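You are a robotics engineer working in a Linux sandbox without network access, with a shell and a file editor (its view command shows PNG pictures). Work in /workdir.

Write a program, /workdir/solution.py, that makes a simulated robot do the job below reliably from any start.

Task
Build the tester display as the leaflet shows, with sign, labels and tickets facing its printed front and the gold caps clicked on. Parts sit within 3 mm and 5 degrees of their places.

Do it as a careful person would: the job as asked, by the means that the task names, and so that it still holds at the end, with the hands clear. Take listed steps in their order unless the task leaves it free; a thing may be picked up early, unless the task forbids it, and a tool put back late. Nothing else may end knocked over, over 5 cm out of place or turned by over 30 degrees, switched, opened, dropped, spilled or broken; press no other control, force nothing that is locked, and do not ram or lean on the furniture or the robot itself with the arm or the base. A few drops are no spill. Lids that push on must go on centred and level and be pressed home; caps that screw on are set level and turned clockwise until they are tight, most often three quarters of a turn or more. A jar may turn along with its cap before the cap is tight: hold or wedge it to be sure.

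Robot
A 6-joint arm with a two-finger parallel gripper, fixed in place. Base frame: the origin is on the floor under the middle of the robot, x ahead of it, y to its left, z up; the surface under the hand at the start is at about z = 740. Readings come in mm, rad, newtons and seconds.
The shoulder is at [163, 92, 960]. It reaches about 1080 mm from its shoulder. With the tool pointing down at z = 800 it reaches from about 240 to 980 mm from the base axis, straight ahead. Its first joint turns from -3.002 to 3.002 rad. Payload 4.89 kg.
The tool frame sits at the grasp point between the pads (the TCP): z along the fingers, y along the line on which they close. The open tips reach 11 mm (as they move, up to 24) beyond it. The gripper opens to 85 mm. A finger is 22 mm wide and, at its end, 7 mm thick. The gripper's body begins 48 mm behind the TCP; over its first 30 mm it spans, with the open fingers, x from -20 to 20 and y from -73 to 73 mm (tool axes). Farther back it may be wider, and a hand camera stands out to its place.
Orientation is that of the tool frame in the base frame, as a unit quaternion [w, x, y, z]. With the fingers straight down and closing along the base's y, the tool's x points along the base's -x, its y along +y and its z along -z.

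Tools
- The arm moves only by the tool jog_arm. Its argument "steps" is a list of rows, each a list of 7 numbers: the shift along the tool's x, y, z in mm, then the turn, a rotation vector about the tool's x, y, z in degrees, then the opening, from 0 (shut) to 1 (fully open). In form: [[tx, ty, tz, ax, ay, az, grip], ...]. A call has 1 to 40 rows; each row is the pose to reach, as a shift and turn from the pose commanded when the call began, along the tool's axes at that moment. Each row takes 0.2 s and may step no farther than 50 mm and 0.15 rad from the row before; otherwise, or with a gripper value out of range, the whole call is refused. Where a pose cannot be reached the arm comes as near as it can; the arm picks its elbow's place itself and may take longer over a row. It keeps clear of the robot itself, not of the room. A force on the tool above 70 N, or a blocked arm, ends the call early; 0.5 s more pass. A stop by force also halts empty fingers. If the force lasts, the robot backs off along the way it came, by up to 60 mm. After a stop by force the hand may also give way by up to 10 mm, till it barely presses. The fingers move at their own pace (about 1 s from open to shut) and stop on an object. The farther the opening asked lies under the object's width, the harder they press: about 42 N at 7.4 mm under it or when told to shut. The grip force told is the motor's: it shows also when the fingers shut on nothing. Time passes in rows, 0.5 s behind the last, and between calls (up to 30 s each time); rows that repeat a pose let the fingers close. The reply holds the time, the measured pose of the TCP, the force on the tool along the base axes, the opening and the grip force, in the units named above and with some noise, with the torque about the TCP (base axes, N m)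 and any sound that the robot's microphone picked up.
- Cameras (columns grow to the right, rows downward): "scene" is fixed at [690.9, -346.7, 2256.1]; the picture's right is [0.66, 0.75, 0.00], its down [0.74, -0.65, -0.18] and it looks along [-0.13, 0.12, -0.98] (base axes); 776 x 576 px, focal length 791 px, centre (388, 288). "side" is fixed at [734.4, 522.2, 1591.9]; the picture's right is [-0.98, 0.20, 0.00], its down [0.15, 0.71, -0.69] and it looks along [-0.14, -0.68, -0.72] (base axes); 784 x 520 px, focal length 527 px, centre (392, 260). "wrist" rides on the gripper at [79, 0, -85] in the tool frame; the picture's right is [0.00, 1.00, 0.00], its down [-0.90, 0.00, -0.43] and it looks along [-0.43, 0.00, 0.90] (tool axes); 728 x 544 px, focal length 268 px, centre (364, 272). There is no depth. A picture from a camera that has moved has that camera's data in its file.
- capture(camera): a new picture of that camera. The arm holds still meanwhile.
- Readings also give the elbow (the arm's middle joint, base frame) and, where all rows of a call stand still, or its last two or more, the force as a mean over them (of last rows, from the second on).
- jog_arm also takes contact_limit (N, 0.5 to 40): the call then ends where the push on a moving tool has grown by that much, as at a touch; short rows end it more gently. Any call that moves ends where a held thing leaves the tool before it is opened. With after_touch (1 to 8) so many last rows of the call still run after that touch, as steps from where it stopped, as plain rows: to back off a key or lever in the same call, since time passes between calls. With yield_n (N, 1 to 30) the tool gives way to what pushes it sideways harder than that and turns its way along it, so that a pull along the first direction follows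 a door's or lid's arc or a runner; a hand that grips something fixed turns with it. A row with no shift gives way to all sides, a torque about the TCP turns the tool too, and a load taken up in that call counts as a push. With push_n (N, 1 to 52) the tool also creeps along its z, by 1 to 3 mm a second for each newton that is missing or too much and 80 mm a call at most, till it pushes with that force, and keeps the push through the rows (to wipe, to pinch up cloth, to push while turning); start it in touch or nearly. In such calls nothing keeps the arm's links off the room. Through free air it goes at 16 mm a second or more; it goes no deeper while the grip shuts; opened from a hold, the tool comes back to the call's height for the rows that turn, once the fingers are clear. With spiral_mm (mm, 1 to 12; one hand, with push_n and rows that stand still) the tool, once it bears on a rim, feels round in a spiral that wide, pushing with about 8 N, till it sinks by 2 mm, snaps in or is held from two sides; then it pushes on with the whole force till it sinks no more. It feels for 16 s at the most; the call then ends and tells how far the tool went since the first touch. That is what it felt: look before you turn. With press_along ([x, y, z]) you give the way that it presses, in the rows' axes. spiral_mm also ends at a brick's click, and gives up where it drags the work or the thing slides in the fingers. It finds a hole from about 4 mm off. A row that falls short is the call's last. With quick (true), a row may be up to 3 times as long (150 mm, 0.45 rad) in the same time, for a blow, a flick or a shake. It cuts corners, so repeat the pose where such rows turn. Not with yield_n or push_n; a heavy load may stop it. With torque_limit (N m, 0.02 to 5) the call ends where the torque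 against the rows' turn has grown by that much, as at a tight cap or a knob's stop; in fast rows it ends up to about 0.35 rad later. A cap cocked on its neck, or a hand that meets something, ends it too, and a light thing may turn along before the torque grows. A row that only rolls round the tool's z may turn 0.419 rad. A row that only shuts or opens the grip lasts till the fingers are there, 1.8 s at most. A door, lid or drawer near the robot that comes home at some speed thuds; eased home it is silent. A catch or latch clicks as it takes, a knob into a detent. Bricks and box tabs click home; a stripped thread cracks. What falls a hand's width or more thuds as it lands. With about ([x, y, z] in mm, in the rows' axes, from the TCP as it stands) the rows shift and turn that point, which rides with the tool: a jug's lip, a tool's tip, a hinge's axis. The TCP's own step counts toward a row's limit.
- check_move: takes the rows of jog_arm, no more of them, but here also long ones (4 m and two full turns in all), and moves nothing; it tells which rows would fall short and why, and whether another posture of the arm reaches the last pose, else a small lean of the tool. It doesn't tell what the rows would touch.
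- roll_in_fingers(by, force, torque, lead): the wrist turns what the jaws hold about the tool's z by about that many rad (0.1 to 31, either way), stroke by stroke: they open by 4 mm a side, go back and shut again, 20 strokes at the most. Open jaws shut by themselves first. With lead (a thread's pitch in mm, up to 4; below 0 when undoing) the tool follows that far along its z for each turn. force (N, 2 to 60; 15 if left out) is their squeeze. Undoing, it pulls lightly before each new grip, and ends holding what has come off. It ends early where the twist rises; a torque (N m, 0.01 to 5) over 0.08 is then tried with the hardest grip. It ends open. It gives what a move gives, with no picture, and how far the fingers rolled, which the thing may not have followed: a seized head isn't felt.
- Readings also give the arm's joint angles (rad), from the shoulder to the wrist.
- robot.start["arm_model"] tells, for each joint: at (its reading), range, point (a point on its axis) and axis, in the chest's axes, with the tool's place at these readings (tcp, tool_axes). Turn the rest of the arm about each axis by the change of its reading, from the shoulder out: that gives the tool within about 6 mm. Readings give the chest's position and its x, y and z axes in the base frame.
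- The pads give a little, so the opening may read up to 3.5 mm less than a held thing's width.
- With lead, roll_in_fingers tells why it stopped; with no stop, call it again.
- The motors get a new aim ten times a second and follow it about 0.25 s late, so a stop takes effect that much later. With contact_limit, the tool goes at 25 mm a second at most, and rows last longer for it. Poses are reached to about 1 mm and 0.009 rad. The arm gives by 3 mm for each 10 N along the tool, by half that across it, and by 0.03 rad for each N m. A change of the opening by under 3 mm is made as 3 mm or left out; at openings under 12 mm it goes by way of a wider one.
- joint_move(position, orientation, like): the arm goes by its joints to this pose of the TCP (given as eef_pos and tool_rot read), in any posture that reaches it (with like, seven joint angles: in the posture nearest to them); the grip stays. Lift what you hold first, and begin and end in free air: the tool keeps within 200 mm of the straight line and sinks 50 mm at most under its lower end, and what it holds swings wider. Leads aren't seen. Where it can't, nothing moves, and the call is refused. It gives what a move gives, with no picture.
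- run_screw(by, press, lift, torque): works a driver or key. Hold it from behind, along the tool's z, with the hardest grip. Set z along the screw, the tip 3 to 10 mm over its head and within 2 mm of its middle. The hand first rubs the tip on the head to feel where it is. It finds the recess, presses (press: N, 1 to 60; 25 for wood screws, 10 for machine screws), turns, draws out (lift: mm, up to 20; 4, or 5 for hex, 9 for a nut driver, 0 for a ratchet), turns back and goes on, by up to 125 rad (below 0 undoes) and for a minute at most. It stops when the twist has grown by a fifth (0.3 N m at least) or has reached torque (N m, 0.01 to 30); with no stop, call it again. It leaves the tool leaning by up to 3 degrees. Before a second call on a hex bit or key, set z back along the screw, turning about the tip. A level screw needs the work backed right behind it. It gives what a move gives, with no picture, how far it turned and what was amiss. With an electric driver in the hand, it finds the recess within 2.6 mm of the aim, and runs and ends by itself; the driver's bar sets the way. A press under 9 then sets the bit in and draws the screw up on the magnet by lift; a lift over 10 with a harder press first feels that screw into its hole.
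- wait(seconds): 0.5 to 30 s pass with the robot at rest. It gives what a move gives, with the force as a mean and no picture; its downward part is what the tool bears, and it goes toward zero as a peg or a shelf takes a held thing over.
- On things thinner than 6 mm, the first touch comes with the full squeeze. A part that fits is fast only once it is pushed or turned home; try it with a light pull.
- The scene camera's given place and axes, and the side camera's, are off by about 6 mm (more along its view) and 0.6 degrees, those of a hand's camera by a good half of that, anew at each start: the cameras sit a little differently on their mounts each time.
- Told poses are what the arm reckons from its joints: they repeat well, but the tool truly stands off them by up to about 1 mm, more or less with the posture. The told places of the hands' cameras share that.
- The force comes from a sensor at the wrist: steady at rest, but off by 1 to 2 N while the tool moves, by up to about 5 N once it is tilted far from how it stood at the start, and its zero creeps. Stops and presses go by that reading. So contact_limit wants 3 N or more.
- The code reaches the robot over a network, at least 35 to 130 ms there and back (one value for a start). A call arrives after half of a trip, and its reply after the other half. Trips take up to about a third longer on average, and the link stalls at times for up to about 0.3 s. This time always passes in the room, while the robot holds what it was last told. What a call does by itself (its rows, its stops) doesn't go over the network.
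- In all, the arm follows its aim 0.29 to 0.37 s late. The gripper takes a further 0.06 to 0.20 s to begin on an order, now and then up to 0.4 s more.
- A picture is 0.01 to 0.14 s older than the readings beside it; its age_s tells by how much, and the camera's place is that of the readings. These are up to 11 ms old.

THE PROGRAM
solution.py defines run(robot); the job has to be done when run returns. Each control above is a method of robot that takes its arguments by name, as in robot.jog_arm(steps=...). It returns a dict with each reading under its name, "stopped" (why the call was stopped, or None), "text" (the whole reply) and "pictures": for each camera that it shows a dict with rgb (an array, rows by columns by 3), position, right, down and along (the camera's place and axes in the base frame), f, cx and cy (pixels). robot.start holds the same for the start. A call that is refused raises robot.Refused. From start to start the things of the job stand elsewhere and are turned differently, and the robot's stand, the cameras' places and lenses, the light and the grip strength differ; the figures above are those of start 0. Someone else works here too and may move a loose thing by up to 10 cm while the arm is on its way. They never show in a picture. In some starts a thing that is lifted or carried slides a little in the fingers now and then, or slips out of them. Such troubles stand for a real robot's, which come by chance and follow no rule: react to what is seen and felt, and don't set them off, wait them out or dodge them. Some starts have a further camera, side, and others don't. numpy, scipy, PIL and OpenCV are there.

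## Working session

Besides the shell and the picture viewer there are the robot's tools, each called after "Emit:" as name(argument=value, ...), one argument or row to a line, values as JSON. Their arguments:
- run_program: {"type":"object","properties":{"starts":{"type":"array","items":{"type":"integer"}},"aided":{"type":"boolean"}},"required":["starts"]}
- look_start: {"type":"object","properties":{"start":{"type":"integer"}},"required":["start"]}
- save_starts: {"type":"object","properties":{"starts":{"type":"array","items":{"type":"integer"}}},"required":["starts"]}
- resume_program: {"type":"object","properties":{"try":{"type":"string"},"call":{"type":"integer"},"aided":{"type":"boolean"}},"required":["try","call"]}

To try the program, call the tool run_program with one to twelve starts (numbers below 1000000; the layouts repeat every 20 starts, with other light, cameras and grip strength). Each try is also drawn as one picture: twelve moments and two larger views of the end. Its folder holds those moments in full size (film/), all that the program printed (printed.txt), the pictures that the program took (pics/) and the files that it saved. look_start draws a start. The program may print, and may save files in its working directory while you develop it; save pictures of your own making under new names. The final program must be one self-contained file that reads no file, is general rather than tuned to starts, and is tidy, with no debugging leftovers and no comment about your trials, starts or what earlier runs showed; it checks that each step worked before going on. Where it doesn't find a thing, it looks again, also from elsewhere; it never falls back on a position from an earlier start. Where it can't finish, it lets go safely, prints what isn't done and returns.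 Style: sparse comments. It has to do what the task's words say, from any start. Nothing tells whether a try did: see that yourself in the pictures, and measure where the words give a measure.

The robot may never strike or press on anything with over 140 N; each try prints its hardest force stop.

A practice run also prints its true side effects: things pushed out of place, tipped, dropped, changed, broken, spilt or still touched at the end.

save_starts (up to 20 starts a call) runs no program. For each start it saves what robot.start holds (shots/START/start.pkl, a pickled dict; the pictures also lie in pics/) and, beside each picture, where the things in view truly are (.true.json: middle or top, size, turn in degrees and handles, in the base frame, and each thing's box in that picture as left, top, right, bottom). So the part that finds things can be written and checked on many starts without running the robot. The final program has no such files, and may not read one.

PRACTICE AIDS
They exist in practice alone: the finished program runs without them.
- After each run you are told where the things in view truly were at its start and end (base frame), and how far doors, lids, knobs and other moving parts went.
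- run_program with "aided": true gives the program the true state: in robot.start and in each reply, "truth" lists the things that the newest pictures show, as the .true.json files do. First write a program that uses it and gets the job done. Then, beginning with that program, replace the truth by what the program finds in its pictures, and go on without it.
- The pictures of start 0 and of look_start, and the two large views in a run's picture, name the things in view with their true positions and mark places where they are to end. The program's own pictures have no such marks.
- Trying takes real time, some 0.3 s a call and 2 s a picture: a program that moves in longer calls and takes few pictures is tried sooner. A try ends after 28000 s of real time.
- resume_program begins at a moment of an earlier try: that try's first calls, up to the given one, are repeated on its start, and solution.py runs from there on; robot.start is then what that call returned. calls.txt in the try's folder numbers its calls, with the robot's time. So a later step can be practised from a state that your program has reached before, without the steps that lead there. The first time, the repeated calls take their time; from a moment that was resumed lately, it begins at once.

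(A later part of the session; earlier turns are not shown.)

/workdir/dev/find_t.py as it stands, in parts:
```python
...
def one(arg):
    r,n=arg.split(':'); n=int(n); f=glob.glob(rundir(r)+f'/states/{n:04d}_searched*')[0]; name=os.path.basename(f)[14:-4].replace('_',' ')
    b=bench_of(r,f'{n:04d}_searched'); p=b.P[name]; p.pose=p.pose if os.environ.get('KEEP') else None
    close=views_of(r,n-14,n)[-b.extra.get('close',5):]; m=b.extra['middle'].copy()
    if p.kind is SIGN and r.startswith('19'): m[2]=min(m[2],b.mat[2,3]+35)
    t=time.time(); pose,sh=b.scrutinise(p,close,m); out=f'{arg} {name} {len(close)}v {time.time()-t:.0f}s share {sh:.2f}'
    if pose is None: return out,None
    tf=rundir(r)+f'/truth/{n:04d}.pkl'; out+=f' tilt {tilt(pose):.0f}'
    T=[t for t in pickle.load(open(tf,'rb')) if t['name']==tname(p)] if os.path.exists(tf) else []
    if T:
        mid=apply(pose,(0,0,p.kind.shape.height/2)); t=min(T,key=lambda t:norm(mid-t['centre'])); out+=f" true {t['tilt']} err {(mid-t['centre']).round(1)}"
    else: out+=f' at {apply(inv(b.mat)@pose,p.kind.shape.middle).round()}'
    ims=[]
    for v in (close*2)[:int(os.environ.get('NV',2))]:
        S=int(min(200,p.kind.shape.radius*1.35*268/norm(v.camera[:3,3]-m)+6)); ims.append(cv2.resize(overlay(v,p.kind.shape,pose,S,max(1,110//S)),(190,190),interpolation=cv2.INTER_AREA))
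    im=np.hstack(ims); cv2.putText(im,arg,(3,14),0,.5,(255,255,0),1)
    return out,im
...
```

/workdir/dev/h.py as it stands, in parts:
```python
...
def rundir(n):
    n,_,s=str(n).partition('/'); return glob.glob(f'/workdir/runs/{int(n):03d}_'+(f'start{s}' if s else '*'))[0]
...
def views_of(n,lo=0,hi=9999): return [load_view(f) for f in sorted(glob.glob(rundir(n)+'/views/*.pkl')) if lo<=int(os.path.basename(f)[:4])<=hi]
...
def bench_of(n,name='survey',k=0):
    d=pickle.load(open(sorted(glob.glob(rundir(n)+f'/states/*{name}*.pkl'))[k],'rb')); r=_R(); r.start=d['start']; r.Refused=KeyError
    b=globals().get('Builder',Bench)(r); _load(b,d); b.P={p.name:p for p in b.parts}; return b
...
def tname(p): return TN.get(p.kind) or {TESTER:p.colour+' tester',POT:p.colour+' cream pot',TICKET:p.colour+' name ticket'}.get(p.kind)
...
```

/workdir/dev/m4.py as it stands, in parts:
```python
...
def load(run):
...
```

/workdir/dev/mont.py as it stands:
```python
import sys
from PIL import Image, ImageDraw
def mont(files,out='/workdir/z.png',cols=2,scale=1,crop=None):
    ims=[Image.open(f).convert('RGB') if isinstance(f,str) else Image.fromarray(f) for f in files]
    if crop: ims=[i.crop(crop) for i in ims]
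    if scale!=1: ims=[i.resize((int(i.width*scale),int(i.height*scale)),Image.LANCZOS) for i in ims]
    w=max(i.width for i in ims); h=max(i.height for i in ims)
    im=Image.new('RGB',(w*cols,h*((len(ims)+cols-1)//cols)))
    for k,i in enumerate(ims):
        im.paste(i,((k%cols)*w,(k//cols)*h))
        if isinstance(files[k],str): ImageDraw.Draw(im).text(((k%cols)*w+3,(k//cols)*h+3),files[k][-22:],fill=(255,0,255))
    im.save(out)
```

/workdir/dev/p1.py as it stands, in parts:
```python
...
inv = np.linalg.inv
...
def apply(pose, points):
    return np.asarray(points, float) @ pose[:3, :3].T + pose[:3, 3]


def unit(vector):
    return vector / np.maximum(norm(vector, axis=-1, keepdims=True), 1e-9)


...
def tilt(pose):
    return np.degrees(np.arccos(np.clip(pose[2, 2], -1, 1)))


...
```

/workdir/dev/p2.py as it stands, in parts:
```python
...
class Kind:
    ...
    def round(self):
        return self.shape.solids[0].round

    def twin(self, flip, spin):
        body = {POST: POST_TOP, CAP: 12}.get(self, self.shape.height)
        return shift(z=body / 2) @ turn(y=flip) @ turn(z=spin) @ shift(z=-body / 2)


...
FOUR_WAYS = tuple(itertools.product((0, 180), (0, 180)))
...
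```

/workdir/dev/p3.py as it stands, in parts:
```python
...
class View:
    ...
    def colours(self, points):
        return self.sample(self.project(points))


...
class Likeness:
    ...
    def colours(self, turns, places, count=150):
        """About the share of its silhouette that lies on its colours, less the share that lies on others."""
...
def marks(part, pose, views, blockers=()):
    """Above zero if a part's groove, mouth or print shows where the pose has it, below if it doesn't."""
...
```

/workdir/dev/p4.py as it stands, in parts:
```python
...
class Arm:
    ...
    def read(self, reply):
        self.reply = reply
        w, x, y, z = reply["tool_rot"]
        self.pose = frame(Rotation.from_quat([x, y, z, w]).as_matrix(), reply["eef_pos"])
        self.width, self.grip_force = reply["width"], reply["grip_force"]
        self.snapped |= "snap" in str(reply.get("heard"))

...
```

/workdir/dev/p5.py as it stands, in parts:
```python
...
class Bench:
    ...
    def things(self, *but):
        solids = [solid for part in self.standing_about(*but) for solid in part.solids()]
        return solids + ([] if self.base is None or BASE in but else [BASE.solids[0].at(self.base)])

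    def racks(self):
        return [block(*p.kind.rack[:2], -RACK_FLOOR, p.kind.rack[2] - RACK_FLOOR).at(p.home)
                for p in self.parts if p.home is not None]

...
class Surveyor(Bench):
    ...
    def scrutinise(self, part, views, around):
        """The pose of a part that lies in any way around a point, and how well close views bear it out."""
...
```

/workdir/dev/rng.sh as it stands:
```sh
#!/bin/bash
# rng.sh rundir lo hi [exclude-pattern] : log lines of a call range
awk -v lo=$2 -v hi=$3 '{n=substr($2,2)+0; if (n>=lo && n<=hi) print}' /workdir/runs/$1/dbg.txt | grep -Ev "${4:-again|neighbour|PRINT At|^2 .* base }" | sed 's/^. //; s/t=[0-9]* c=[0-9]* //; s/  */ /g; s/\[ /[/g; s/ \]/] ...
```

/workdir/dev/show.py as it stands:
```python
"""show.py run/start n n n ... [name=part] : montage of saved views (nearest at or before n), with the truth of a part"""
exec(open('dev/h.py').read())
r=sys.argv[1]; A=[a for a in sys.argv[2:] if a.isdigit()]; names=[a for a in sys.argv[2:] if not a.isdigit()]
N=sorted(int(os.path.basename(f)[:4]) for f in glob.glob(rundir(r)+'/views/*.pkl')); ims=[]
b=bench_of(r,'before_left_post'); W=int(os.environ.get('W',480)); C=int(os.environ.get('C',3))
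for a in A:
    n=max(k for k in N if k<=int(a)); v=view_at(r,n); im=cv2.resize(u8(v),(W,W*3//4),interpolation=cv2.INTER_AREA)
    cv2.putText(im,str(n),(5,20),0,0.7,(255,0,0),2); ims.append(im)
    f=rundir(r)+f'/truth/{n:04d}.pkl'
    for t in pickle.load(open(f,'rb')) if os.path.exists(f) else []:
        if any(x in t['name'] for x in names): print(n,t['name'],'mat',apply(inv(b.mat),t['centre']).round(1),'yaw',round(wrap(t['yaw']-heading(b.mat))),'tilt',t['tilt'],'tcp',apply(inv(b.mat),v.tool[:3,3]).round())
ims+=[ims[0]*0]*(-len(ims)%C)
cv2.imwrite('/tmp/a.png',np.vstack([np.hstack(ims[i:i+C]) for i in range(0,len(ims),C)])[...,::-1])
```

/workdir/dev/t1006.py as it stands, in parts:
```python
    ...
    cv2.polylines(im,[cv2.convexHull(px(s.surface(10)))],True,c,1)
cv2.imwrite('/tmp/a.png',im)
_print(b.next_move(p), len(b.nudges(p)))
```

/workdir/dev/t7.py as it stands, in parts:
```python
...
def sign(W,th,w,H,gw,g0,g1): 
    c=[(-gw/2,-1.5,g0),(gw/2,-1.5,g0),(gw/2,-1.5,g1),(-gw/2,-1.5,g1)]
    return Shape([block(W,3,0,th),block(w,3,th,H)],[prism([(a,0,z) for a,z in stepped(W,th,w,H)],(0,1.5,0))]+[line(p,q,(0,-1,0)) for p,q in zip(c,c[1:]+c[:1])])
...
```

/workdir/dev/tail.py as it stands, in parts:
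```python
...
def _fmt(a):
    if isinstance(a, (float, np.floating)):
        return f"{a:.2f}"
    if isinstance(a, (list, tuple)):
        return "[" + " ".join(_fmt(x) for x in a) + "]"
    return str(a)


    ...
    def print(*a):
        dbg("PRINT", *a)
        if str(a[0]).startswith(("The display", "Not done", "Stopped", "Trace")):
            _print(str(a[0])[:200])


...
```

```bash
cd /workdir; export OMP_NUM_THREADS=1 OPENBLAS_NUM_THREADS=1; ls runs/*/states/*searched_*ticket* | sed 's/runs\///; s/\/states\// /' | tr '\n' ';' | cut -c1-3000; sed -n '/^def dbg_state/,/^def _load/p' dev/tail.py; cat dev/find_t.py | head -30
```

```text
018_start7 0605_searched_green_ticket.pkl;018_start7 0616_searched_green_ticket.pkl;018_start7 0627_searched_green_ticket.pkl;018_start7 0654_searched_green_ticket.pkl;018_start7 0665_searched_green_ticket.pkl;018_start7 0676_searched_green_ticket.pkl;018_start7 0703_searched_green_ticket.pkl;018_start7 0714_searched_green_ticket.pkl;018_start7 0725_searched_green_ticket.pkl;018_start7 0752_searched_green_ticket.pkl;018_start7 0763_searched_green_ticket.pkl;018_start7 0774_searched_green_ticket.pkl;018_start7 0801_searched_green_ticket.pkl;018_start7 0812_searched_green_ticket.pkl;018_start7 0823_searched_green_ticket.pkl;018_start7 0850_searched_green_ticket.pkl;018_start7 0861_searched_green_ticket.pkl;018_start7 0872_searched_green_ticket.pkl;018_start7 0899_searched_green_ticket.pkl;018_start7 0910_searched_green_ticket.pkl;018_start7 0921_searched_green_ticket.pkl;018_start7 0948_searched_green_ticket.pkl;018_start7 0959_searched_green_ticket.pkl;018_start7 0970_searched_green_ticket.pkl;018_start7 0997_searched_green_ticket.pkl;018_start7 1008_searched_green_ticket.pkl;018_start7 1019_searched_green_ticket.pkl;018_start7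 1046_searched_green_ticket.pkl;018_start7 1057_searched_green_ticket.pkl;018_start7 1068_searched_green_ticket.pkl;018_start7 1095_searched_green_ticket.pkl;018_start7 1106_searched_green_ticket.pkl;018_start7 1117_searched_green_ticket.pkl;018_start7 1144_searched_green_ticket.pkl;018_start7 1155_searched_green_ticket.pkl;018_start7 1166_searched_green_ticket.pkl;019_start1 0692_searched_brown_ticket.pkl;019_start1 1811_searched_green_ticket.pkl;019_start1 1876_searched_green_ticket.pkl;019_start1 1941_searched_green_ticket.pkl;019_start1 1973_searched_green_ticket.pkl;019_start1 2005_searched_green_ticket.pkl;019_start1 2070_searched_green_ticket.pkl;019_start1 2135_searched_green_ticket.pkl;019_start1 2200_searched_green_ticket.pkl;019_start1 2265_searched_green_ticket.pkl;019_start1 2330_searched_green_ticket.pkl;019_start1 2395_searched_green_ticket.pkl;019_start1 2460_searched_green_ticket.pkl;019_start1 2525_searched_green_ticket.pkl;019_start3 0333_searched_green_ticket.pkl;019_start3 0344_searched_green_ticket.pkl;019_start3 0355_searched_green_ticket.pkl;019_start3 0366_searched_blue_ticket.pkl;019_start3 0702_searched_green_ticket.pkl;019_start3 0711_searched_green_ticket.pkl;019_start3 0722_searched_blue_ticket.pkl;019_start3 1195_searched_green_ticket.pkl;019_start3 1204_searched_green_ticket.pkl;019_start3 1215_searched_blue_ticket.pkl;019_start3 1752_searched_brown_ticket.pkl;019_start3 1815_searched_brown_ticket.pkl;019_start3 1868_searched_brown_ticket.pkl;019_start4 0352_searched_blue_ticket.pkl;019_start4 0361_searched_blue_ticket.pkl;019_start4 0552_searched_blue_ticket.pkl;019_start4 0561_searched_blue_ticket.pkl;019_start4 0570_searched_blue_ticket.pkl;019_start4 0745_searched_blue_ticket.pkl;019_start4 0754_searched_blue_ticket.pkl;019_start5 0293_searched_green_ticket.pkl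;019_start5 0302_searched_gre
def dbg_state(b, name, **extra):
    _os.makedirs("states", exist_ok=True)
    _pickle.dump(dict(_dump(b), extra=extra), open(f"states/{_S['calls']:04d}_{name.replace(' ', '_')}.pkl", "wb"))


class _Spy:
    def __init__(self, robot):
        self._r, self.start, self.Refused = robot, robot.start, robot.Refused

    def __getattr__(self, name):
        def call(**k):
            _S["calls"] += 1
            if _S["calls"] - _S["first"] == MAX_CALLS:
                raise RuntimeError("too many calls")
            b, todo = _S.get("builder"), _S.get("inject", [])
            hit = [t for t in todo if b and b.held and t[0] == b.held.name]
            if hit and name == "jog_arm" and len(k["steps"]) >= 8 and any(f.name == "travel" for f in _tb.extract_stack()):
                todo.remove(hit[0])
                rows, g = k["steps"], k["steps"][0][6]
                n = max(1, min(len(rows) - 2, int(hit[0][1] * len(rows))))
                wide = min(1.0, (b.arm.width + 12) / 85)
                self._r.jog_arm(steps=rows[:n] + [row[:6] + [wide] for row in rows[n:n + 2]])
                r = dict(self._r.jog_arm(steps=[[0, 0, 0, 0, 0, 0, wide]] * 3 + [[0, 0, 0, 0, 0, 0, g]]), stopped="injected drop")
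                _S["calls"] += 1
                dbg("INJECTED", hit[0][0], untwist(inv(b.mat) @ b.arm.pose))
                return r
            r = getattr(self._r, name)(**k)
            if "time" in r:
                _S["time"] = r["time"]
            if r.get("truth"):
                _S["truth"] = r["truth"]
                if name == "capture":
                    _os.makedirs("truth", exist_ok=True)
                    _pickle.dump(r["truth"], open(f"truth/{_S['calls']:04d}.pkl", "wb"))
            if name != "capture":
                open("texts.txt", "a").write(f"#{_S['calls']} {r['text']}\n")
            return r
        return call


_run = run
INJECT = {}
MAX_CALLS = 1300
ONLY = False


def run(robot):
    spy = _Spy(robot)
    _S["start"] = dict(robot.start)
    _S["inject"] = list(INJECT.get(int(_os.getcwd().split("start")[-1]), []))
    if INJECT:
        see_to = Builder.see_to

        def lenient(self, part):
            wanted = [p for p in self.parts if p.name in dict(mine)]
            if ONLY and not (part in wanted or any(part in p.hosts or any(part in h.hosts for h in p.hosts) for p in wanted)):
                return
            try:
                see_to(self, part)
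            except Trouble as t:
                dbg("GAVE UP", t)
                if any(part in other.hosts for other in self.parts):
                    raise
                self.parts = [p for p in self.parts if p is not part]
        fault, mine = Builder.fault, list(_S["inject"])
        Builder.fault = lambda self, part, *a: fault(self, part, *a) if part.done else None
        Builder.see_to = lenient
    if RESUME:
        d = _pickle.load(open(RESUME, "rb"))
        _S["calls"], _S["resume"] = d["calls"], d
        _S["start"] = spy.start = {**d["start"], **robot.start}
    _S["first"] = _S["calls"]
    try:
        _run(spy)
    except Exception:
        dbg(_tb.format_exc())
        _print(_tb.format_exc()[-300:])
"""find_t.py [set|r:n ...] : replay close searches"""
exec(open('dev/h.py').read())
LEVEL=int(os.environ.get('L',0)); rows=[]
SETS=json.load(open('dev/sets.json'))
args=[c for a in sys.argv[1:] for c in SETS.get(a,a).split()]
def one(arg):
    r,n=arg.split(':'); n=int(n); f=glob.glob(rundir(r)+f'/states/{n:04d}_searched*')[0]; name=os.path.basename(f)[14:-4].replace('_',' ')
    b=bench_of(r,f'{n:04d}_searched'); p=b.P[name]; p.pose=p.pose if os.environ.get('KEEP') else None
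    close=views_of(r,n-14,n)[-b.extra.get('close',5):]; m=b.extra['middle'].copy()
    if p.kind is SIGN and r.startswith('19'): m[2]=min(m[2],b.mat[2,3]+35)
    t=time.time(); pose,sh=b.scrutinise(p,close,m); out=f'{arg} {name} {len(close)}v {time.time()-t:.0f}s share {sh:.2f}'
    if pose is None: return out,None
    tf=rundir(r)+f'/truth/{n:04d}.pkl'; out+=f' tilt {tilt(pose):.0f}'
    T=[t for t in pickle.load(open(tf,'rb')) if t['name']==tname(p)] if os.path.exists(tf) else []
    if T:
        mid=apply(pose,(0,0,p.kind.shape.height/2)); t=min(T,key=lambda t:norm(mid-t['centre'])); out+=f" true {t['tilt']} err {(mid-t['centre']).round(1)}"
    else: out+=f' at {apply(inv(b.mat)@pose,p.kind.shape.middle).round()}'
    ims=[]
    for v in (close*2)[:int(os.environ.get('NV',2))]:
        S=int(min(200,p.kind.shape.radius*1.35*268/norm(v.camera[:3,3]-m)+6)); ims.append(cv2.resize(overlay(v,p.kind.shape,pose,S,max(1,110//S)),(190,190),interpolation=cv2.INTER_AREA))
    im=np.hstack(ims); cv2.putText(im,arg,(3,14),0,.5,(255,255,0),1)
    return out,im
if __name__=='__main__':
    import multiprocessing as mp
    res=mp.Pool(2).map(one,args,1) if len(args)>1 and not LEVEL else map(one,args)
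    for out,im in res:
        print(out)
        if im is not None: rows.append(im)
    C=max(1,8//int(os.environ.get('NV',2)))
    if rows:
```

```bash
cd /workdir; export OMP_NUM_THREADS=1 OPENBLAS_NUM_THREADS=1; cat > dev/tick_d.py <<'E'
"""tick_d.py: cache poses of searched tickets -> dev/tick.pkl"""
exec(open('dev/h.py').read())
LEVEL=0
cases=[]
for f in sorted(glob.glob('runs/0[23]*/states/*searched_*ticket*')):
    r=f.split('/')[1]; cases.append((f"{int(r[:3])}/{r.split('start')[1]}",int(os.path.basename(f)[:4]),os.path.basename(f)[14:-4].replace('_',' ')))
def one(c):
    r,n,name=c
    try:
        b=bench_of(r,f'{n:04d}_searched'); p=b.P[name]
        close=views_of(r,n-14,n)[-b.extra.get('close',5):]
        pose,sh=b.scrutinise(p,close,b.extra['middle'].copy())
    except Exception as e: return c,None,0,repr(e)
    tf=rundir(r)+f'/truth/{n:04d}.pkl'
    T=[t for t in pickle.load(open(tf,'rb')) if t['name']==tname(p)] if os.path.exists(tf) else []
    return c,pose,sh,T
import multiprocessing as mp
print(len(cases))
res=mp.Pool(2).map(one,cases,1)
pickle.dump(res,open('dev/tick.pkl','wb'))
for c,pose,sh,T in res: print(c,None if pose is None else round(tilt(pose)),round(sh,2),[(t['tilt'],t['yaw']) for t in T] if isinstance(T,list) else T)
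E
timeout 560 python3 dev/tick_d.py 2>&1 | cut -c1-120 | head -70
```

```text
70
('20/113', 697, 'blue ticket') 30 0.97 [(29, -136.0)]
('20/119', 802, 'brown ticket') 90 1.02 [(90, -135.0)]
('20/119', 827, 'brown ticket') 90 1.0 [(90, -136.0)]
('21/128', 768, 'green ticket') 0 1.03 [(3, -135.0)]
('21/128', 838, 'blue ticket') 90 1.03 [(90, -135.0)]
('21/128', 874, 'blue ticket') 90 1.07 [(90, -135.0)]
('21/128', 905, 'blue ticket') 90 1.04 [(90, -134.0)]
('21/128', 1072, 'blue ticket') 180 0.89 [(180, -135.0)]
('21/128', 1087, 'blue ticket') 90 1.0 [(90, -123.0)]
('21/128', 1273, 'blue ticket') 90 1.01 [(90, -153.0)]
('21/128', 1308, 'blue ticket') 180 0.63 [(180, -134.0)]
('21/128', 1332, 'blue ticket') 180 0.66 [(180, -134.0)]
('21/137', 663, 'green ticket') 114 0.88 [(66, -126.0)]
('21/137', 689, 'green ticket') 180 0.83 [(180, -75.0)]
('21/137', 706, 'green ticket') 90 0.93 [(90, -74.0)]
('21/137', 789, 'green ticket') 0 1.0 [(0, -135.0)]
('21/137', 813, 'green ticket') 0 1.01 [(0, -135.0)]
('21/138', 842, 'blue ticket') 0 0.84 [(0, -135.0)]
('23/214', 521, 'green ticket') 176 0.63 []
('23/214', 532, 'green ticket') None 0.0 []
('23/214', 549, 'green ticket') None 0.0 []
('23/214', 575, 'green ticket') 176 0.62 []
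('23/214', 586, 'green ticket') None 0.0 []
('23/214', 597, 'green ticket') None 0.0 []
('23/214', 621, 'green ticket') 176 0.66 []
('23/214', 632, 'green ticket') None 0.0 []
('23/214', 643, 'green ticket') None 0.0 []
('23/214', 660, 'green ticket') None 0.0 []
('23/214', 686, 'green ticket') 176 0.64 []
('23/214', 697, 'green ticket') None 0.0 []
('23/214', 708, 'green ticket') None 0.0 []
('23/214', 725, 'green ticket') 0 0.49 []
('23/214', 751, 'green ticket') None 0.0 []
('23/214', 762, 'green ticket') None 0.0 []
('23/214', 773, 'green ticket') None 0.0 []
('23/214', 797, 'green ticket') None 0.0 []
('23/214', 808, 'green ticket') None 0.0 []
('23/214', 819, 'green ticket') None 0.0 []
('23/214', 844, 'green ticket') None 0.0 []
('23/214', 855, 'green ticket') 176 0.62 []
('23/214', 866, 'green ticket') None 0.0 []
('23/214', 877, 'green ticket') None 0.0 []
('23/214', 894, 'green ticket') None 0.0 []
('23/214', 920, 'green ticket') 176 0.67 []
('23/214', 931, 'green ticket') None 0.0 []
('23/214', 942, 'green ticket') None 0.0 []
('23/214', 966, 'green ticket') None 0.0 []
('23/214', 983, 'green ticket') None 0.0 []
('23/214', 1009, 'green ticket') 176 0.63 []
('23/214', 1020, 'green ticket') None 0.0 []
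('23/214', 1031, 'green ticket') None 0.0 []
('32/141', 995, 'blue ticket') 90 0.98 [(90, -130.0)]
('32/141', 1041, 'blue ticket') 90 0.98 [(90, 165.0)]
('32/143', 1196, 'green ticket') 90 0.95 [(90, -136.0)]
('32/143', 1224, 'green ticket') 180 0.24 [(180, -135.0)]
('32/143', 1248, 'green ticket') 180 0.37 [(180, -135.0)]
('32/145', 671, 'blue ticket') 90 0.95 [(90, -135.0)]
('32/145', 775, 'brown ticket') 90 0.91 [(90, -133.0)]
('32/145', 798, 'brown ticket') None 0.0 [(90, -133.0)]
('32/145', 822, 'brown ticket') 90 0.94 [(90, -133.0)]
('32/145', 849, 'brown ticket') 90 0.87 [(90, 165.0)]
('32/147', 653, 'blue ticket') 90 1.07 [(90, -134.0)]
('32/147', 702, 'blue ticket') 90 1.07 [(90, 165.0)]
('32/149', 1281, 'green ticket') 90 1.02 [(90, -128.0)]
('32/149', 1310, 'green ticket') 90 1.02 [(90, -45.0)]
('32/151', 818, 'green ticket') 180 0.44 [(2, -135.0)]
('32/151', 906, 'brown ticket') 90 0.94 [(90, -135.0)]
('32/151', 934, 'brown ticket') 90 0.92 [(90, -45.0)]
('32/151', 1041, 'brown ticket') 168 0.67 [(168, 44.0)]
```

```bash
cd /workdir; export OMP_NUM_THREADS=1 OPENBLAS_NUM_THREADS=1; cat > dev/tick_v.py <<'E'
exec(open('dev/h.py').read())
LEVEL=0
res=[x for x in pickle.load(open('dev/tick.pkl','rb')) if x[1] is not None and not x[0][0].startswith('23')]
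rows=[]
for (r,n,name),pose,sh,T in res:
    b=bench_of(r,f'{n:04d}_searched'); p=b.P[name]
    close=views_of(r,n-14,n)[-b.extra.get('close',5):]
    ims=[]
    for v in close:
        s=np.sign(apply(inv(pose),v.camera[:3,3])[1])
        x,z=np.meshgrid(np.arange(-20,20,.4)*-s,np.arange(28,0,-.4))
        pts=apply(pose,np.stack([x,0*x+1.5*s,z],-1))
        im=np.clip(v.colours(pts)*1.2,0,255).astype(np.uint8).copy()
        sq=abs(unit(v.camera[:3,3]-pose[:3,3])@pose[:3,1])
        cv2.putText(im,('F' if s<0 else 'B')+f'{sq:.1f}',(1,68),0,.33,(255,255,0),1); ims.append(np.pad(im,((1,1),(1,1),(0,0))))
    ims=(ims+[ims[0]*0]*5)[:5]; im=np.hstack(ims); cv2.putText(im,f'{r}:{n} {tilt(pose):.0f}',(3,10),0,.36,(255,0,0),1); rows.append(im)
rows+=[rows[0]*0]*(-len(rows)%3); k=len(rows)//3
cv2.imwrite('/tmp/a.png',np.hstack([np.vstack(rows[i*k:i*k+k]) for i in range(3)])[...,::-1])
E
python3 dev/tick_v.py
```

```text
(no output)
```

View /tmp/a.png

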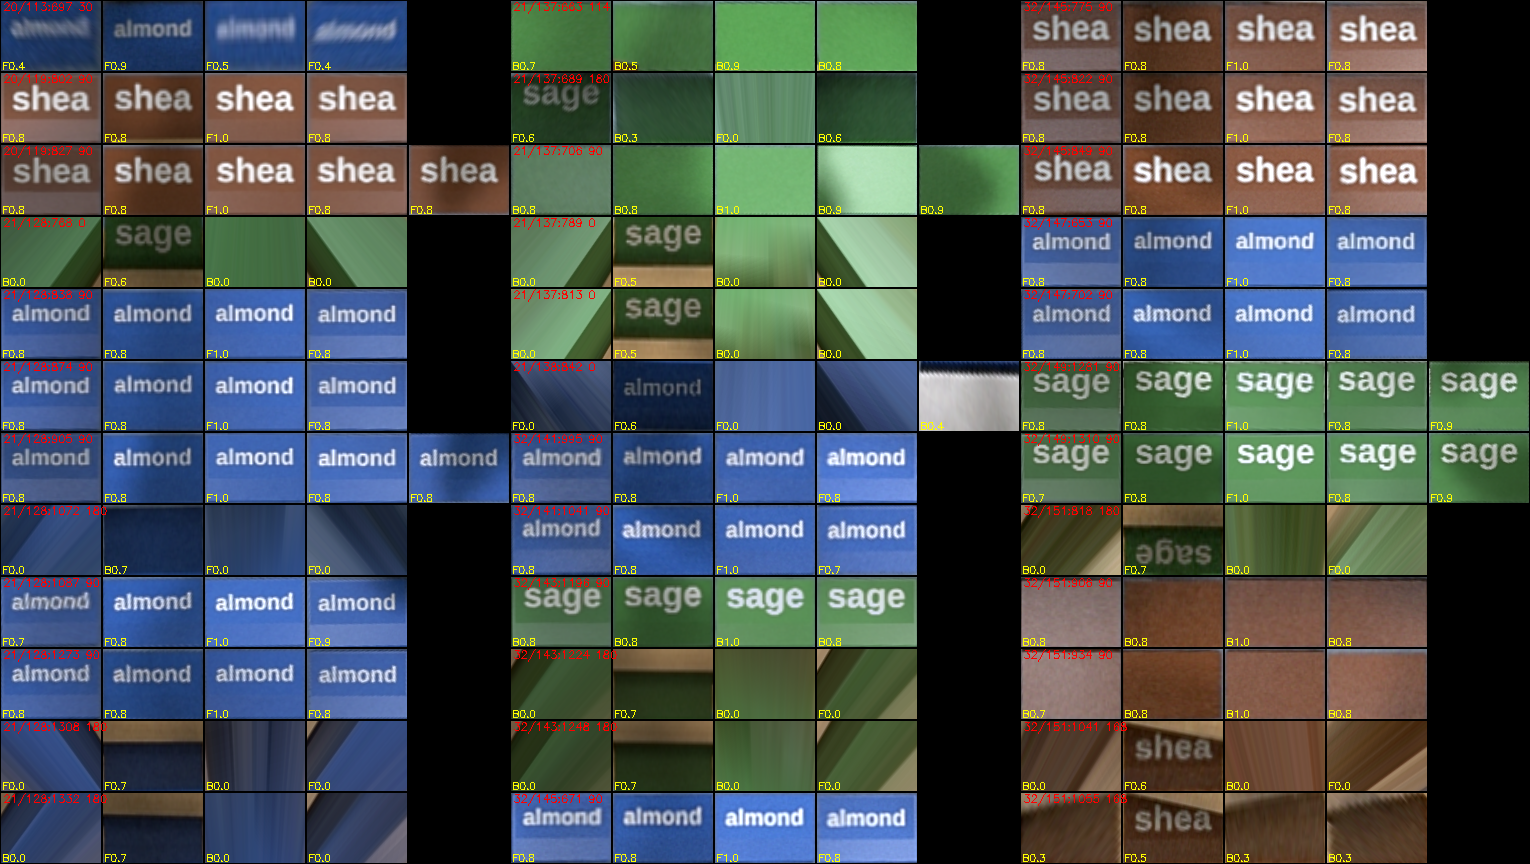

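```bash
cd /workdir; export OMP_NUM_THREADS=1 OPENBLAS_NUM_THREADS=1; cat > /tmp/t.py <<'E'
exec(open('dev/h.py').read())
LEVEL=0
res=[x for x in pickle.load(open('dev/tick.pkl','rb')) if x[1] is not None and not x[0][0].startswith('23')]
print(FOUR_WAYS)
for (r,n,name),pose,sh,T in res:
    if r not in ('32/143','32/149','32/145','32/151'): continue
    b=bench_of(r,f'{n:04d}_searched'); p=b.P[name]
    close=views_of(r,n-14,n)[-b.extra.get('close',5):]
    about=b.things(p)+b.racks()
    print(r,n,round(tilt(pose)),[_fmt([marks(p,pose@p.kind.twin(*t),[v],about) for v in close]) for t in p.kind.twins])
E
python3 /tmp/t.py | cut -c1-200; dev/rng.sh 032_start143 1196 1196 | head -3; sed -n '/^class Likeness/,/^def marks/p' dev/p3.py
```

```text
((0, 0), (0, 180), (180, 0), (180, 180))
32/143 1196 90 ['[0.00 0.00 0.00 0.00]', '[0.03 0.08 -0.04 -0.02]', '[0.00 0.00 0.00 0.00]', '[-0.03 -0.11 -0.08 -0.01]']
32/143 1224 180 ['[0.00 0.11 0.00 0.00]', '[0.00 0.00 0.00 0.00]', '[0.00 -0.10 0.00 0.00]', '[0.00 0.00 0.00 0.00]']
32/143 1248 180 ['[0.00 0.13 0.00 0.00]', '[0.00 0.00 0.00 0.00]', '[0.00 -0.09 0.00 0.00]', '[0.00 0.00 0.00 0.00]']
32/145 671 90 ['[0.01 0.03 0.05 0.07]', '[0.00 0.00 0.00 0.00]', '[-0.02 -0.10 -0.09 0.03]', '[0.00 0.00 0.00 0.00]']
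32/145 775 90 ['[0.13 0.27 0.12 0.21]', '[0.00 0.00 0.00 0.00]', '[0.09 0.05 -0.04 0.04]', '[0.00 0.00 0.00 0.00]']
32/145 822 90 ['[0.07 0.13 0.04 0.11]', '[0.00 0.00 0.00 0.00]', '[0.08 -0.07 -0.05 0.04]', '[0.00 0.00 0.00 0.00]']
32/145 849 90 ['[0.04 0.05 0.10 0.09]', '[0.00 0.00 0.00 0.00]', '[0.02 -0.09 -0.06 0.04]', '[0.00 0.00 0.00 0.00]']
32/149 1281 90 ['[0.07 0.15 0.01 0.09 0.11]', '[0.00 0.00 0.00 0.00 0.00]', '[0.00 -0.10 -0.06 -0.05 -0.08]', '[0.00 0.00 0.00 0.00 0.00]']
32/149 1310 90 ['[0.11 0.14 0.08 0.08 0.18]', '[0.00 0.00 0.00 0.00 0.00]', '[-0.00 -0.11 -0.08 -0.06 -0.06]', '[0.00 0.00 0.00 0.00 0.00]']
32/151 818 180 ['[0.00 0.22 0.00 0.00]', '[0.00 0.00 0.00 0.00]', '[0.00 0.08 0.00 0.00]', '[0.00 0.00 0.00 0.00]']
32/151 906 90 ['[0.00 0.00 0.00 0.00]', '[-0.10 -0.07 -0.09 -0.04]', '[0.00 0.00 0.00 0.00]', '[-0.10 -0.07 -0.09 -0.06]']
32/151 934 90 ['[0.00 0.00 0.00 0.00]', '[-0.09 -0.08 -0.09 -0.09]', '[0.00 0.00 0.00 0.00]', '[-0.08 -0.06 -0.09 -0.09]']
32/151 1041 168 ['[0.00 0.16 0.00 0.00]', '[0.00 0.00 0.00 0.00]', '[0.00 -0.00 0.00 0.00]', '[0.00 0.00 0.00 0.00]']
32/151 1055 168 ['[0.00 0.17 0.00 0.00]', '[0.00 0.00 0.00 0.00]', '[0.00 0.02 0.00 0.00]', '[0.00 0.00 0.00 0.00]']
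#1196 likely 0 [1.13] 90.00 [411.51 -333.72 750.55]
#1196 likely 1 [1.13] 84.88 [411.39 -333.74 750.72]
#1196 likely 1 [1.08] 80.22 [411.34 -333.7 751.66]
class Likeness:
    """Scores many poses of a part at once, by the colours and edges that some views show around a point."""

    def __init__(self, part, views, alike, things, around, floor):
        self.shape, self.views, self.around, self.floor = part.kind.shape, views, around, floor
        self.rng = np.random.default_rng(0)
        points, self.normals = self.shape.patches(1200, self.rng)
        self.paint = np.zeros(len(points), int)
        for colour, solid in part.kind.prints:
            self.paint[solid.distance(points) < 0] = part.colours.index(colour)
        edges = self.rng.permutation(self.shape.edges)[:70]
        self.points, self.edges = points - self.shape.middle, edges - np.r_[self.shape.middle, np.zeros(9)]
        self.images, self.fields = [], []
        for view in views:
            pixels = np.indices(view.rgb.shape[:2])[::-1, 2::4, 2::4]
            hidden = view.covered(pixels.reshape(2, -1).T, things + view.blockers,
                                  norm(view.camera[:3, 3] - around) - 0.3 * self.shape.radius)
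            hidden = cv2.resize(np.float32(hidden).reshape(pixels.shape[1:]), view.rgb.shape[1::-1])[..., None]
            hidden[[0, -1]] = hidden[:, [0, -1]] = 1
            image = np.dstack([evidence(view, colour, alike[colour]) for colour in part.colours])
            image = cv2.GaussianBlur(image, (0, 0), 1.2).reshape(image.shape)
            self.images.append(image * (1 - hidden * (image < 0)))
            self.images[-1][[0, -1]] = self.images[-1][:, [0, -1]] = 0
            self.fields.append(edge_field(view) * (1 - hidden))

    def colours(self, turns, places, count=150):
        """About the share of its silhouette that lies on its colours, less the share that lies on others."""
        points, normals, paint = self.points[:count], self.normals[:count], self.paint[:count]
        world, total = points @ turns.swapaxes(1, 2) + places[:, None], 0
        for view, image in zip(self.views, self.images):
            square = np.maximum(unit(view.camera[:3, 3] - self.around) @ turns @ normals.T, 0)
            total += (square * view.sample(view.project(world), image)[:, np.arange(len(paint)), paint]).mean(1)
        return 4 * total / len(self.views)

    def outline(self, turns, places):
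        world, total = self.edges[:, :3] @ turns.swapaxes(1, 2) + places[:, None], 0
        further = world + self.edges[:, 3:6] @ turns.swapaxes(1, 2)
        for view, field in zip(self.views, self.fields):
            sight = unit(view.camera[:3, 3] - self.around) @ turns
            facing = np.maximum(sight @ self.edges[:, 6:9].T, sight @ self.edges[:, 9:].T) > 0
            pixels = view.project(world)
            dx, dy = np.moveaxis(unit(view.project(further) - pixels), 2, 0)
            cosine, sine = np.moveaxis(view.sample(pixels, field), 2, 0)
            total += (facing * (cosine * (dx ** 2 - dy ** 2) + 2 * sine * dx * dy - 0.4)).mean(1)
        return total / len(self.views)

    def whole(self, turns, places):
        return self.colours(turns, places) + self.outline(turns, places)

    def climb(self, score, poses, sizes, tipping, tries=10):
        """Improves poses by random changes of shrinking sizes. Returns them with their scores, the best first."""
        turns, places = poses[:, :3, :3], poses[:, :3, 3]
        for size in sizes:
            change = self.rng.normal(0, size, (len(turns), tries, 6)) * (np.arange(tries) > 0)[:, None]
            change = change.reshape(-1, 6) * (tipping, tipping, 1, 1, 1, 1)
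            turns = Rotation.from_rotvec(0.45 * change[:, :3]).as_matrix() @ turns.repeat(tries, 0)
            places = places.repeat(tries, 0) + (3 + 0.2 * self.shape.radius) * change[:, 3:]
            places[:, 2] = np.maximum(places[:, 2], self.floor - (turns[:, 2] @ self.points[:150].T).min(1))
            scores = score(turns, places).reshape(-1, tries)
            best = tries * np.arange(len(scores)) + scores.argmax(1)
            turns, places, scores = turns[best], places[best], scores.max(1)
        order = np.argsort(-scores)
        return np.array(list(map(frame, turns[order], places[order]))), scores[order]

    def likely_poses(self, twins, tipping, count=120):
        """A few unlike poses that suit the views: level ones or, with tipping, any."""
        turns = Rotation.random(count, random_state=self.rng)
        if not tipping:
            turns = Rotation.from_rotvec(self.rng.uniform(-np.pi, np.pi, (count, 1)) * UP)
            turns *= Rotation.create_group("O")[np.arange(count) % 24]
        places = self.around + self.rng.normal(0, 0.25 * self.shape.radius, (count, 3))
        fresh = np.array(list(map(frame, turns.as_matrix(), places)))
        poses, _ = self.climb(self.colours, fresh, np.geomspace(1, 0.1, 14), tipping)
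        fresh[:, :3, 3] = poses[0, :3, 3]
        twins = shift(*-self.shape.middle) @ twins @ shift(*self.shape.middle)
        poses = poses[:count // 2].repeat(2, 0) @ twins[np.arange(count) % len(twins)]
        poses, _ = self.climb(self.whole, np.vstack([poses, fresh]), np.geomspace(0.4, 0.08, 7), tipping)
        poses, scores = self.climb(self.whole, poses[:count // 4], np.geomspace(0.15, 0.01, 14), tipping)
        found = []
        for pose in poses[scores > max(0.75 * scores[0], 0.1)]:
            apart = [self.shape.distance(apply(inv(other) @ pose, self.points)).max() for other in found]
            if len(found) < max(2, 5 / len(twins)) and min(apart, default=99) > 1 + self.shape.radius / 25:
                found.append(pose @ shift(*-self.shape.middle))
                dbg("  likely", tipping, self.whole(pose[None, :3, :3], pose[None, :3, 3]), tilt(pose), pose[:3, 3], level=2)  #dbg
        return found


def marks(part, pose, views, blockers=()):
```

```bash
cd /workdir; sed -n 128,176p dev/p5.py; dev/rng.sh 032_start151 935 1016 | grep -v " jog \|travel" | cut -c1-170 | head -32; sed -n '/^def matches/,/^def find_mat/p;/^def drawn/,/^def lettering/p' dev/p3.py
```

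```text
                    if all(free(pose, widening) for pose in poses):
                        dbg(" travel", widening, count, len(poses), untwist(inv(self.mat) @ goal)[:3], [e[1] for e in ends], level=2)  #dbg
                        return arm.follow(poses)
        raise NoWay("there is no free way for the hand")

    def vantage(self, point, distance, yaw=0.0, lean=0.0):
        """A tool pose from which the camera sees a point well, or None."""
        solids = self.obstacles() + self.floors()
        pose = frame((self.mat @ pointing_down(yaw, lean))[:3, :3])
        pose = shift(*point - apply(pose, SIGHT[0] + distance * SIGHT[1])) @ pose
        for rise in range(0, 200, 20):
            tried = self.within_reach(raised(pose, rise))
            if self.arm.reaches(tried) and self.clearance(tried, self.arm.width, solids, 25, True) >= 22:
                return tried
        return None

    def look(self):
        view = View(self.robot.capture(camera="wrist")["pictures"]["wrist"])
        if self.balance is None:
            self.balance, self.sharpening = WHITE / white_of(view), np.clip(2 * blur_of(view) - 0.9, 0, 2)
        detail = view.rgb - cv2.GaussianBlur(view.rgb, (0, 0), 1)
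        view.rgb = np.float32(np.maximum(view.rgb + self.sharpening * detail, 0) * self.balance)
        self.mounts.append(untwist(inv(self.arm.pose) @ view.told))
        view.tool = view.told @ inv(twist(np.median(self.mounts, axis=0)))
        view.camera = view.told @ self.error
        view.blockers = [solid.at(view.tool, 0.3) for solid in finger_solids(self.arm.width + 1.2)]
        dbg_view(view)  #dbg
        return view

    def look_from(self, stations):
        views = []
        for station in stations:
            pose = self.vantage(*station)
            if pose is not None:
                with contextlib.suppress(NoWay):
                    self.travel(pose)
                    views.append(self.look())
        return views

    def overview(self, aside=0):
        side = 1 if apply(inv(self.mat), self.arm.aim[:3, 3])[0] > 0 else -1
        there = [(apply(self.mat, (side * x, aside - 40, 0)), 410) for x in (330, 110, -110, -330)]
        back = [(apply(self.mat, (side * x, aside - 30, 0)), 450, 0, 25) for x in (-270, 0, 270)]
        return self.look_from(there + back)

    def look_round(self, point, distance):
        turns = (-90, 30), (0, 30), (0, -10), (90, 30), (160, 20)
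        return self.look_from([(point, distance, *turning) for turning in turns])

#935 no plan brown ticket 1
#935 plan brown ticket width 40 slants 60.00 30.00 yaw 180.06 goal None [225. -126. 4. 0 0 -0.] 16.94
#935 plan brown ticket width 40 slants 0.00 0.00 yaw -0.00 goal 0 [27. -13. 18. 0 0. -0.] 0.86
#938 hover [-0.97 0 0.45 0 -0.19 -0.] 0.90
#938 marks brown ticket 0.00 -0.08
#940 touched 0.09 True 0.94 [3.30 0.50 0.90]
#942 gripped 40.00 [3.80 0.00 0.40] [0.21 -0.03 -0.53 0.11 0.04 0.07]
#947 in hand [0.17 -0.47 0.06 0.12 -2.02 -0.2] [0.78 0.66 -0.06 -0.08 -0.10 -0.12 -0.03 0.67] 40.00
#951 descent [-0.00 -0.00] 8.31 [1.30 1.90 1.70] None
#955 descent [-0.09 0.37] 7.06 [1.10 2.00 1.20] None
#961 descent [0.27 -0.22] 6.80 [1.00 1.90 1.80] None
#964 descent [-0.34 -0.25] 7.00 [1.60 1.40 1.30] None
#967 descent [0.19 0.74] 7.33 [1.10 1.30 1.30] None
#972 descent [0.13 -0.89] 6.70 [1.60 1.70 1.10] None
#978 descent [-0.43 0.53] 7.04 [0.90 1.70 1.80] None
def matches(plan, pattern, centre, cell, angles, contrast):
    """For each angle the pose at which the pattern fits the plan best, the best first."""
    found = []
    middle = (np.array(plan.shape[::-1]) - 1) / 2
    pattern = np.float32((pattern - pattern.mean()) / pattern.std() / pattern.size)
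    rows, columns = pattern.shape
    for angle in angles:
        turning = cv2.getRotationMatrix2D(tuple(middle), float(angle), 1)
        turned = cv2.warpAffine(plan, turning, plan.shape[::-1], borderMode=cv2.BORDER_REPLICATE)
        mean, square = (cv2.blur(a, (columns, rows), anchor=(0, 0))[:1 - rows, :1 - columns]
                        for a in (turned, turned ** 2))
        score = cv2.matchTemplate(turned, pattern, cv2.TM_CCORR)
        _, best, _, corner = cv2.minMaxLoc(score / np.sqrt(np.abs(square - mean ** 2) + contrast ** 2))
        offset = (corner + (np.array([columns, rows]) - 1) / 2 - middle) * cell
        found.append((best, centre @ turn(z=angle) @ shift(*offset)))
    return sorted(found, key=lambda match: -match[0])


def find_mat(views, around):
def drawn(word, width, height, cell):
    image = cv2.putText(np.zeros((200, 600), np.uint8), word, (20, 130), cv2.FONT_HERSHEY_TRIPLEX, 4, 255, 9)
    left, top, columns, rows = cv2.boundingRect(image)
    image = np.float32(image[top:top + rows, left:left + columns][::-1])
    image = cv2.resize(image, (round(width / cell), round(height / cell)), interpolation=cv2.INTER_AREA)
    return cv2.GaussianBlur(np.pad(image, 6), (0, 0), 1.5)


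def lettering_turn(part, pose, view):
```

```bash
cd /workdir; export OMP_NUM_THREADS=1 OPENBLAS_NUM_THREADS=1; ls runs/032_start151/views | awk '$1>"0930" && $1<"1045"' | tr '\n' ' '; W=520 python3 dev/show.py 32/151 938 948 950 1036 1038 1040 "brown name" | cut -c1-150
```

```text
0930.pkl 0932.pkl 0934.pkl 0938.pkl 0947.pkl 1021.pkl 1023.pkl 1025.pkl 1027.pkl 1029.pkl 1031.pkl 1033.pkl 1035.pkl 1037.pkl 1039.pkl 1041.pkl 938 brown name ticket mat [  61.  -100.4   -0.1] yaw 90 tilt 90 tcp [ 38. -99.  41.]
947 brown name ticket mat [ 225.1 -125.6   43.9] yaw -180 tilt 180 tcp [ 225. -106.   69.]
947 brown name ticket mat [ 225.1 -125.6   43.9] yaw -180 tilt 180 tcp [ 225. -106.   69.]
1035 brown name ticket mat [ 223.6 -125.6   20.9] yaw 179 tilt 168 tcp [ 221. -125.  118.]
1037 brown name ticket mat [ 223.6 -125.6   20.9] yaw 179 tilt 168 tcp [ 221. -126.  158.]
1039 brown name ticket mat [ 223.6 -125.6   20.9] yaw 179 tilt 168 tcp [222. -62.  95.]
```

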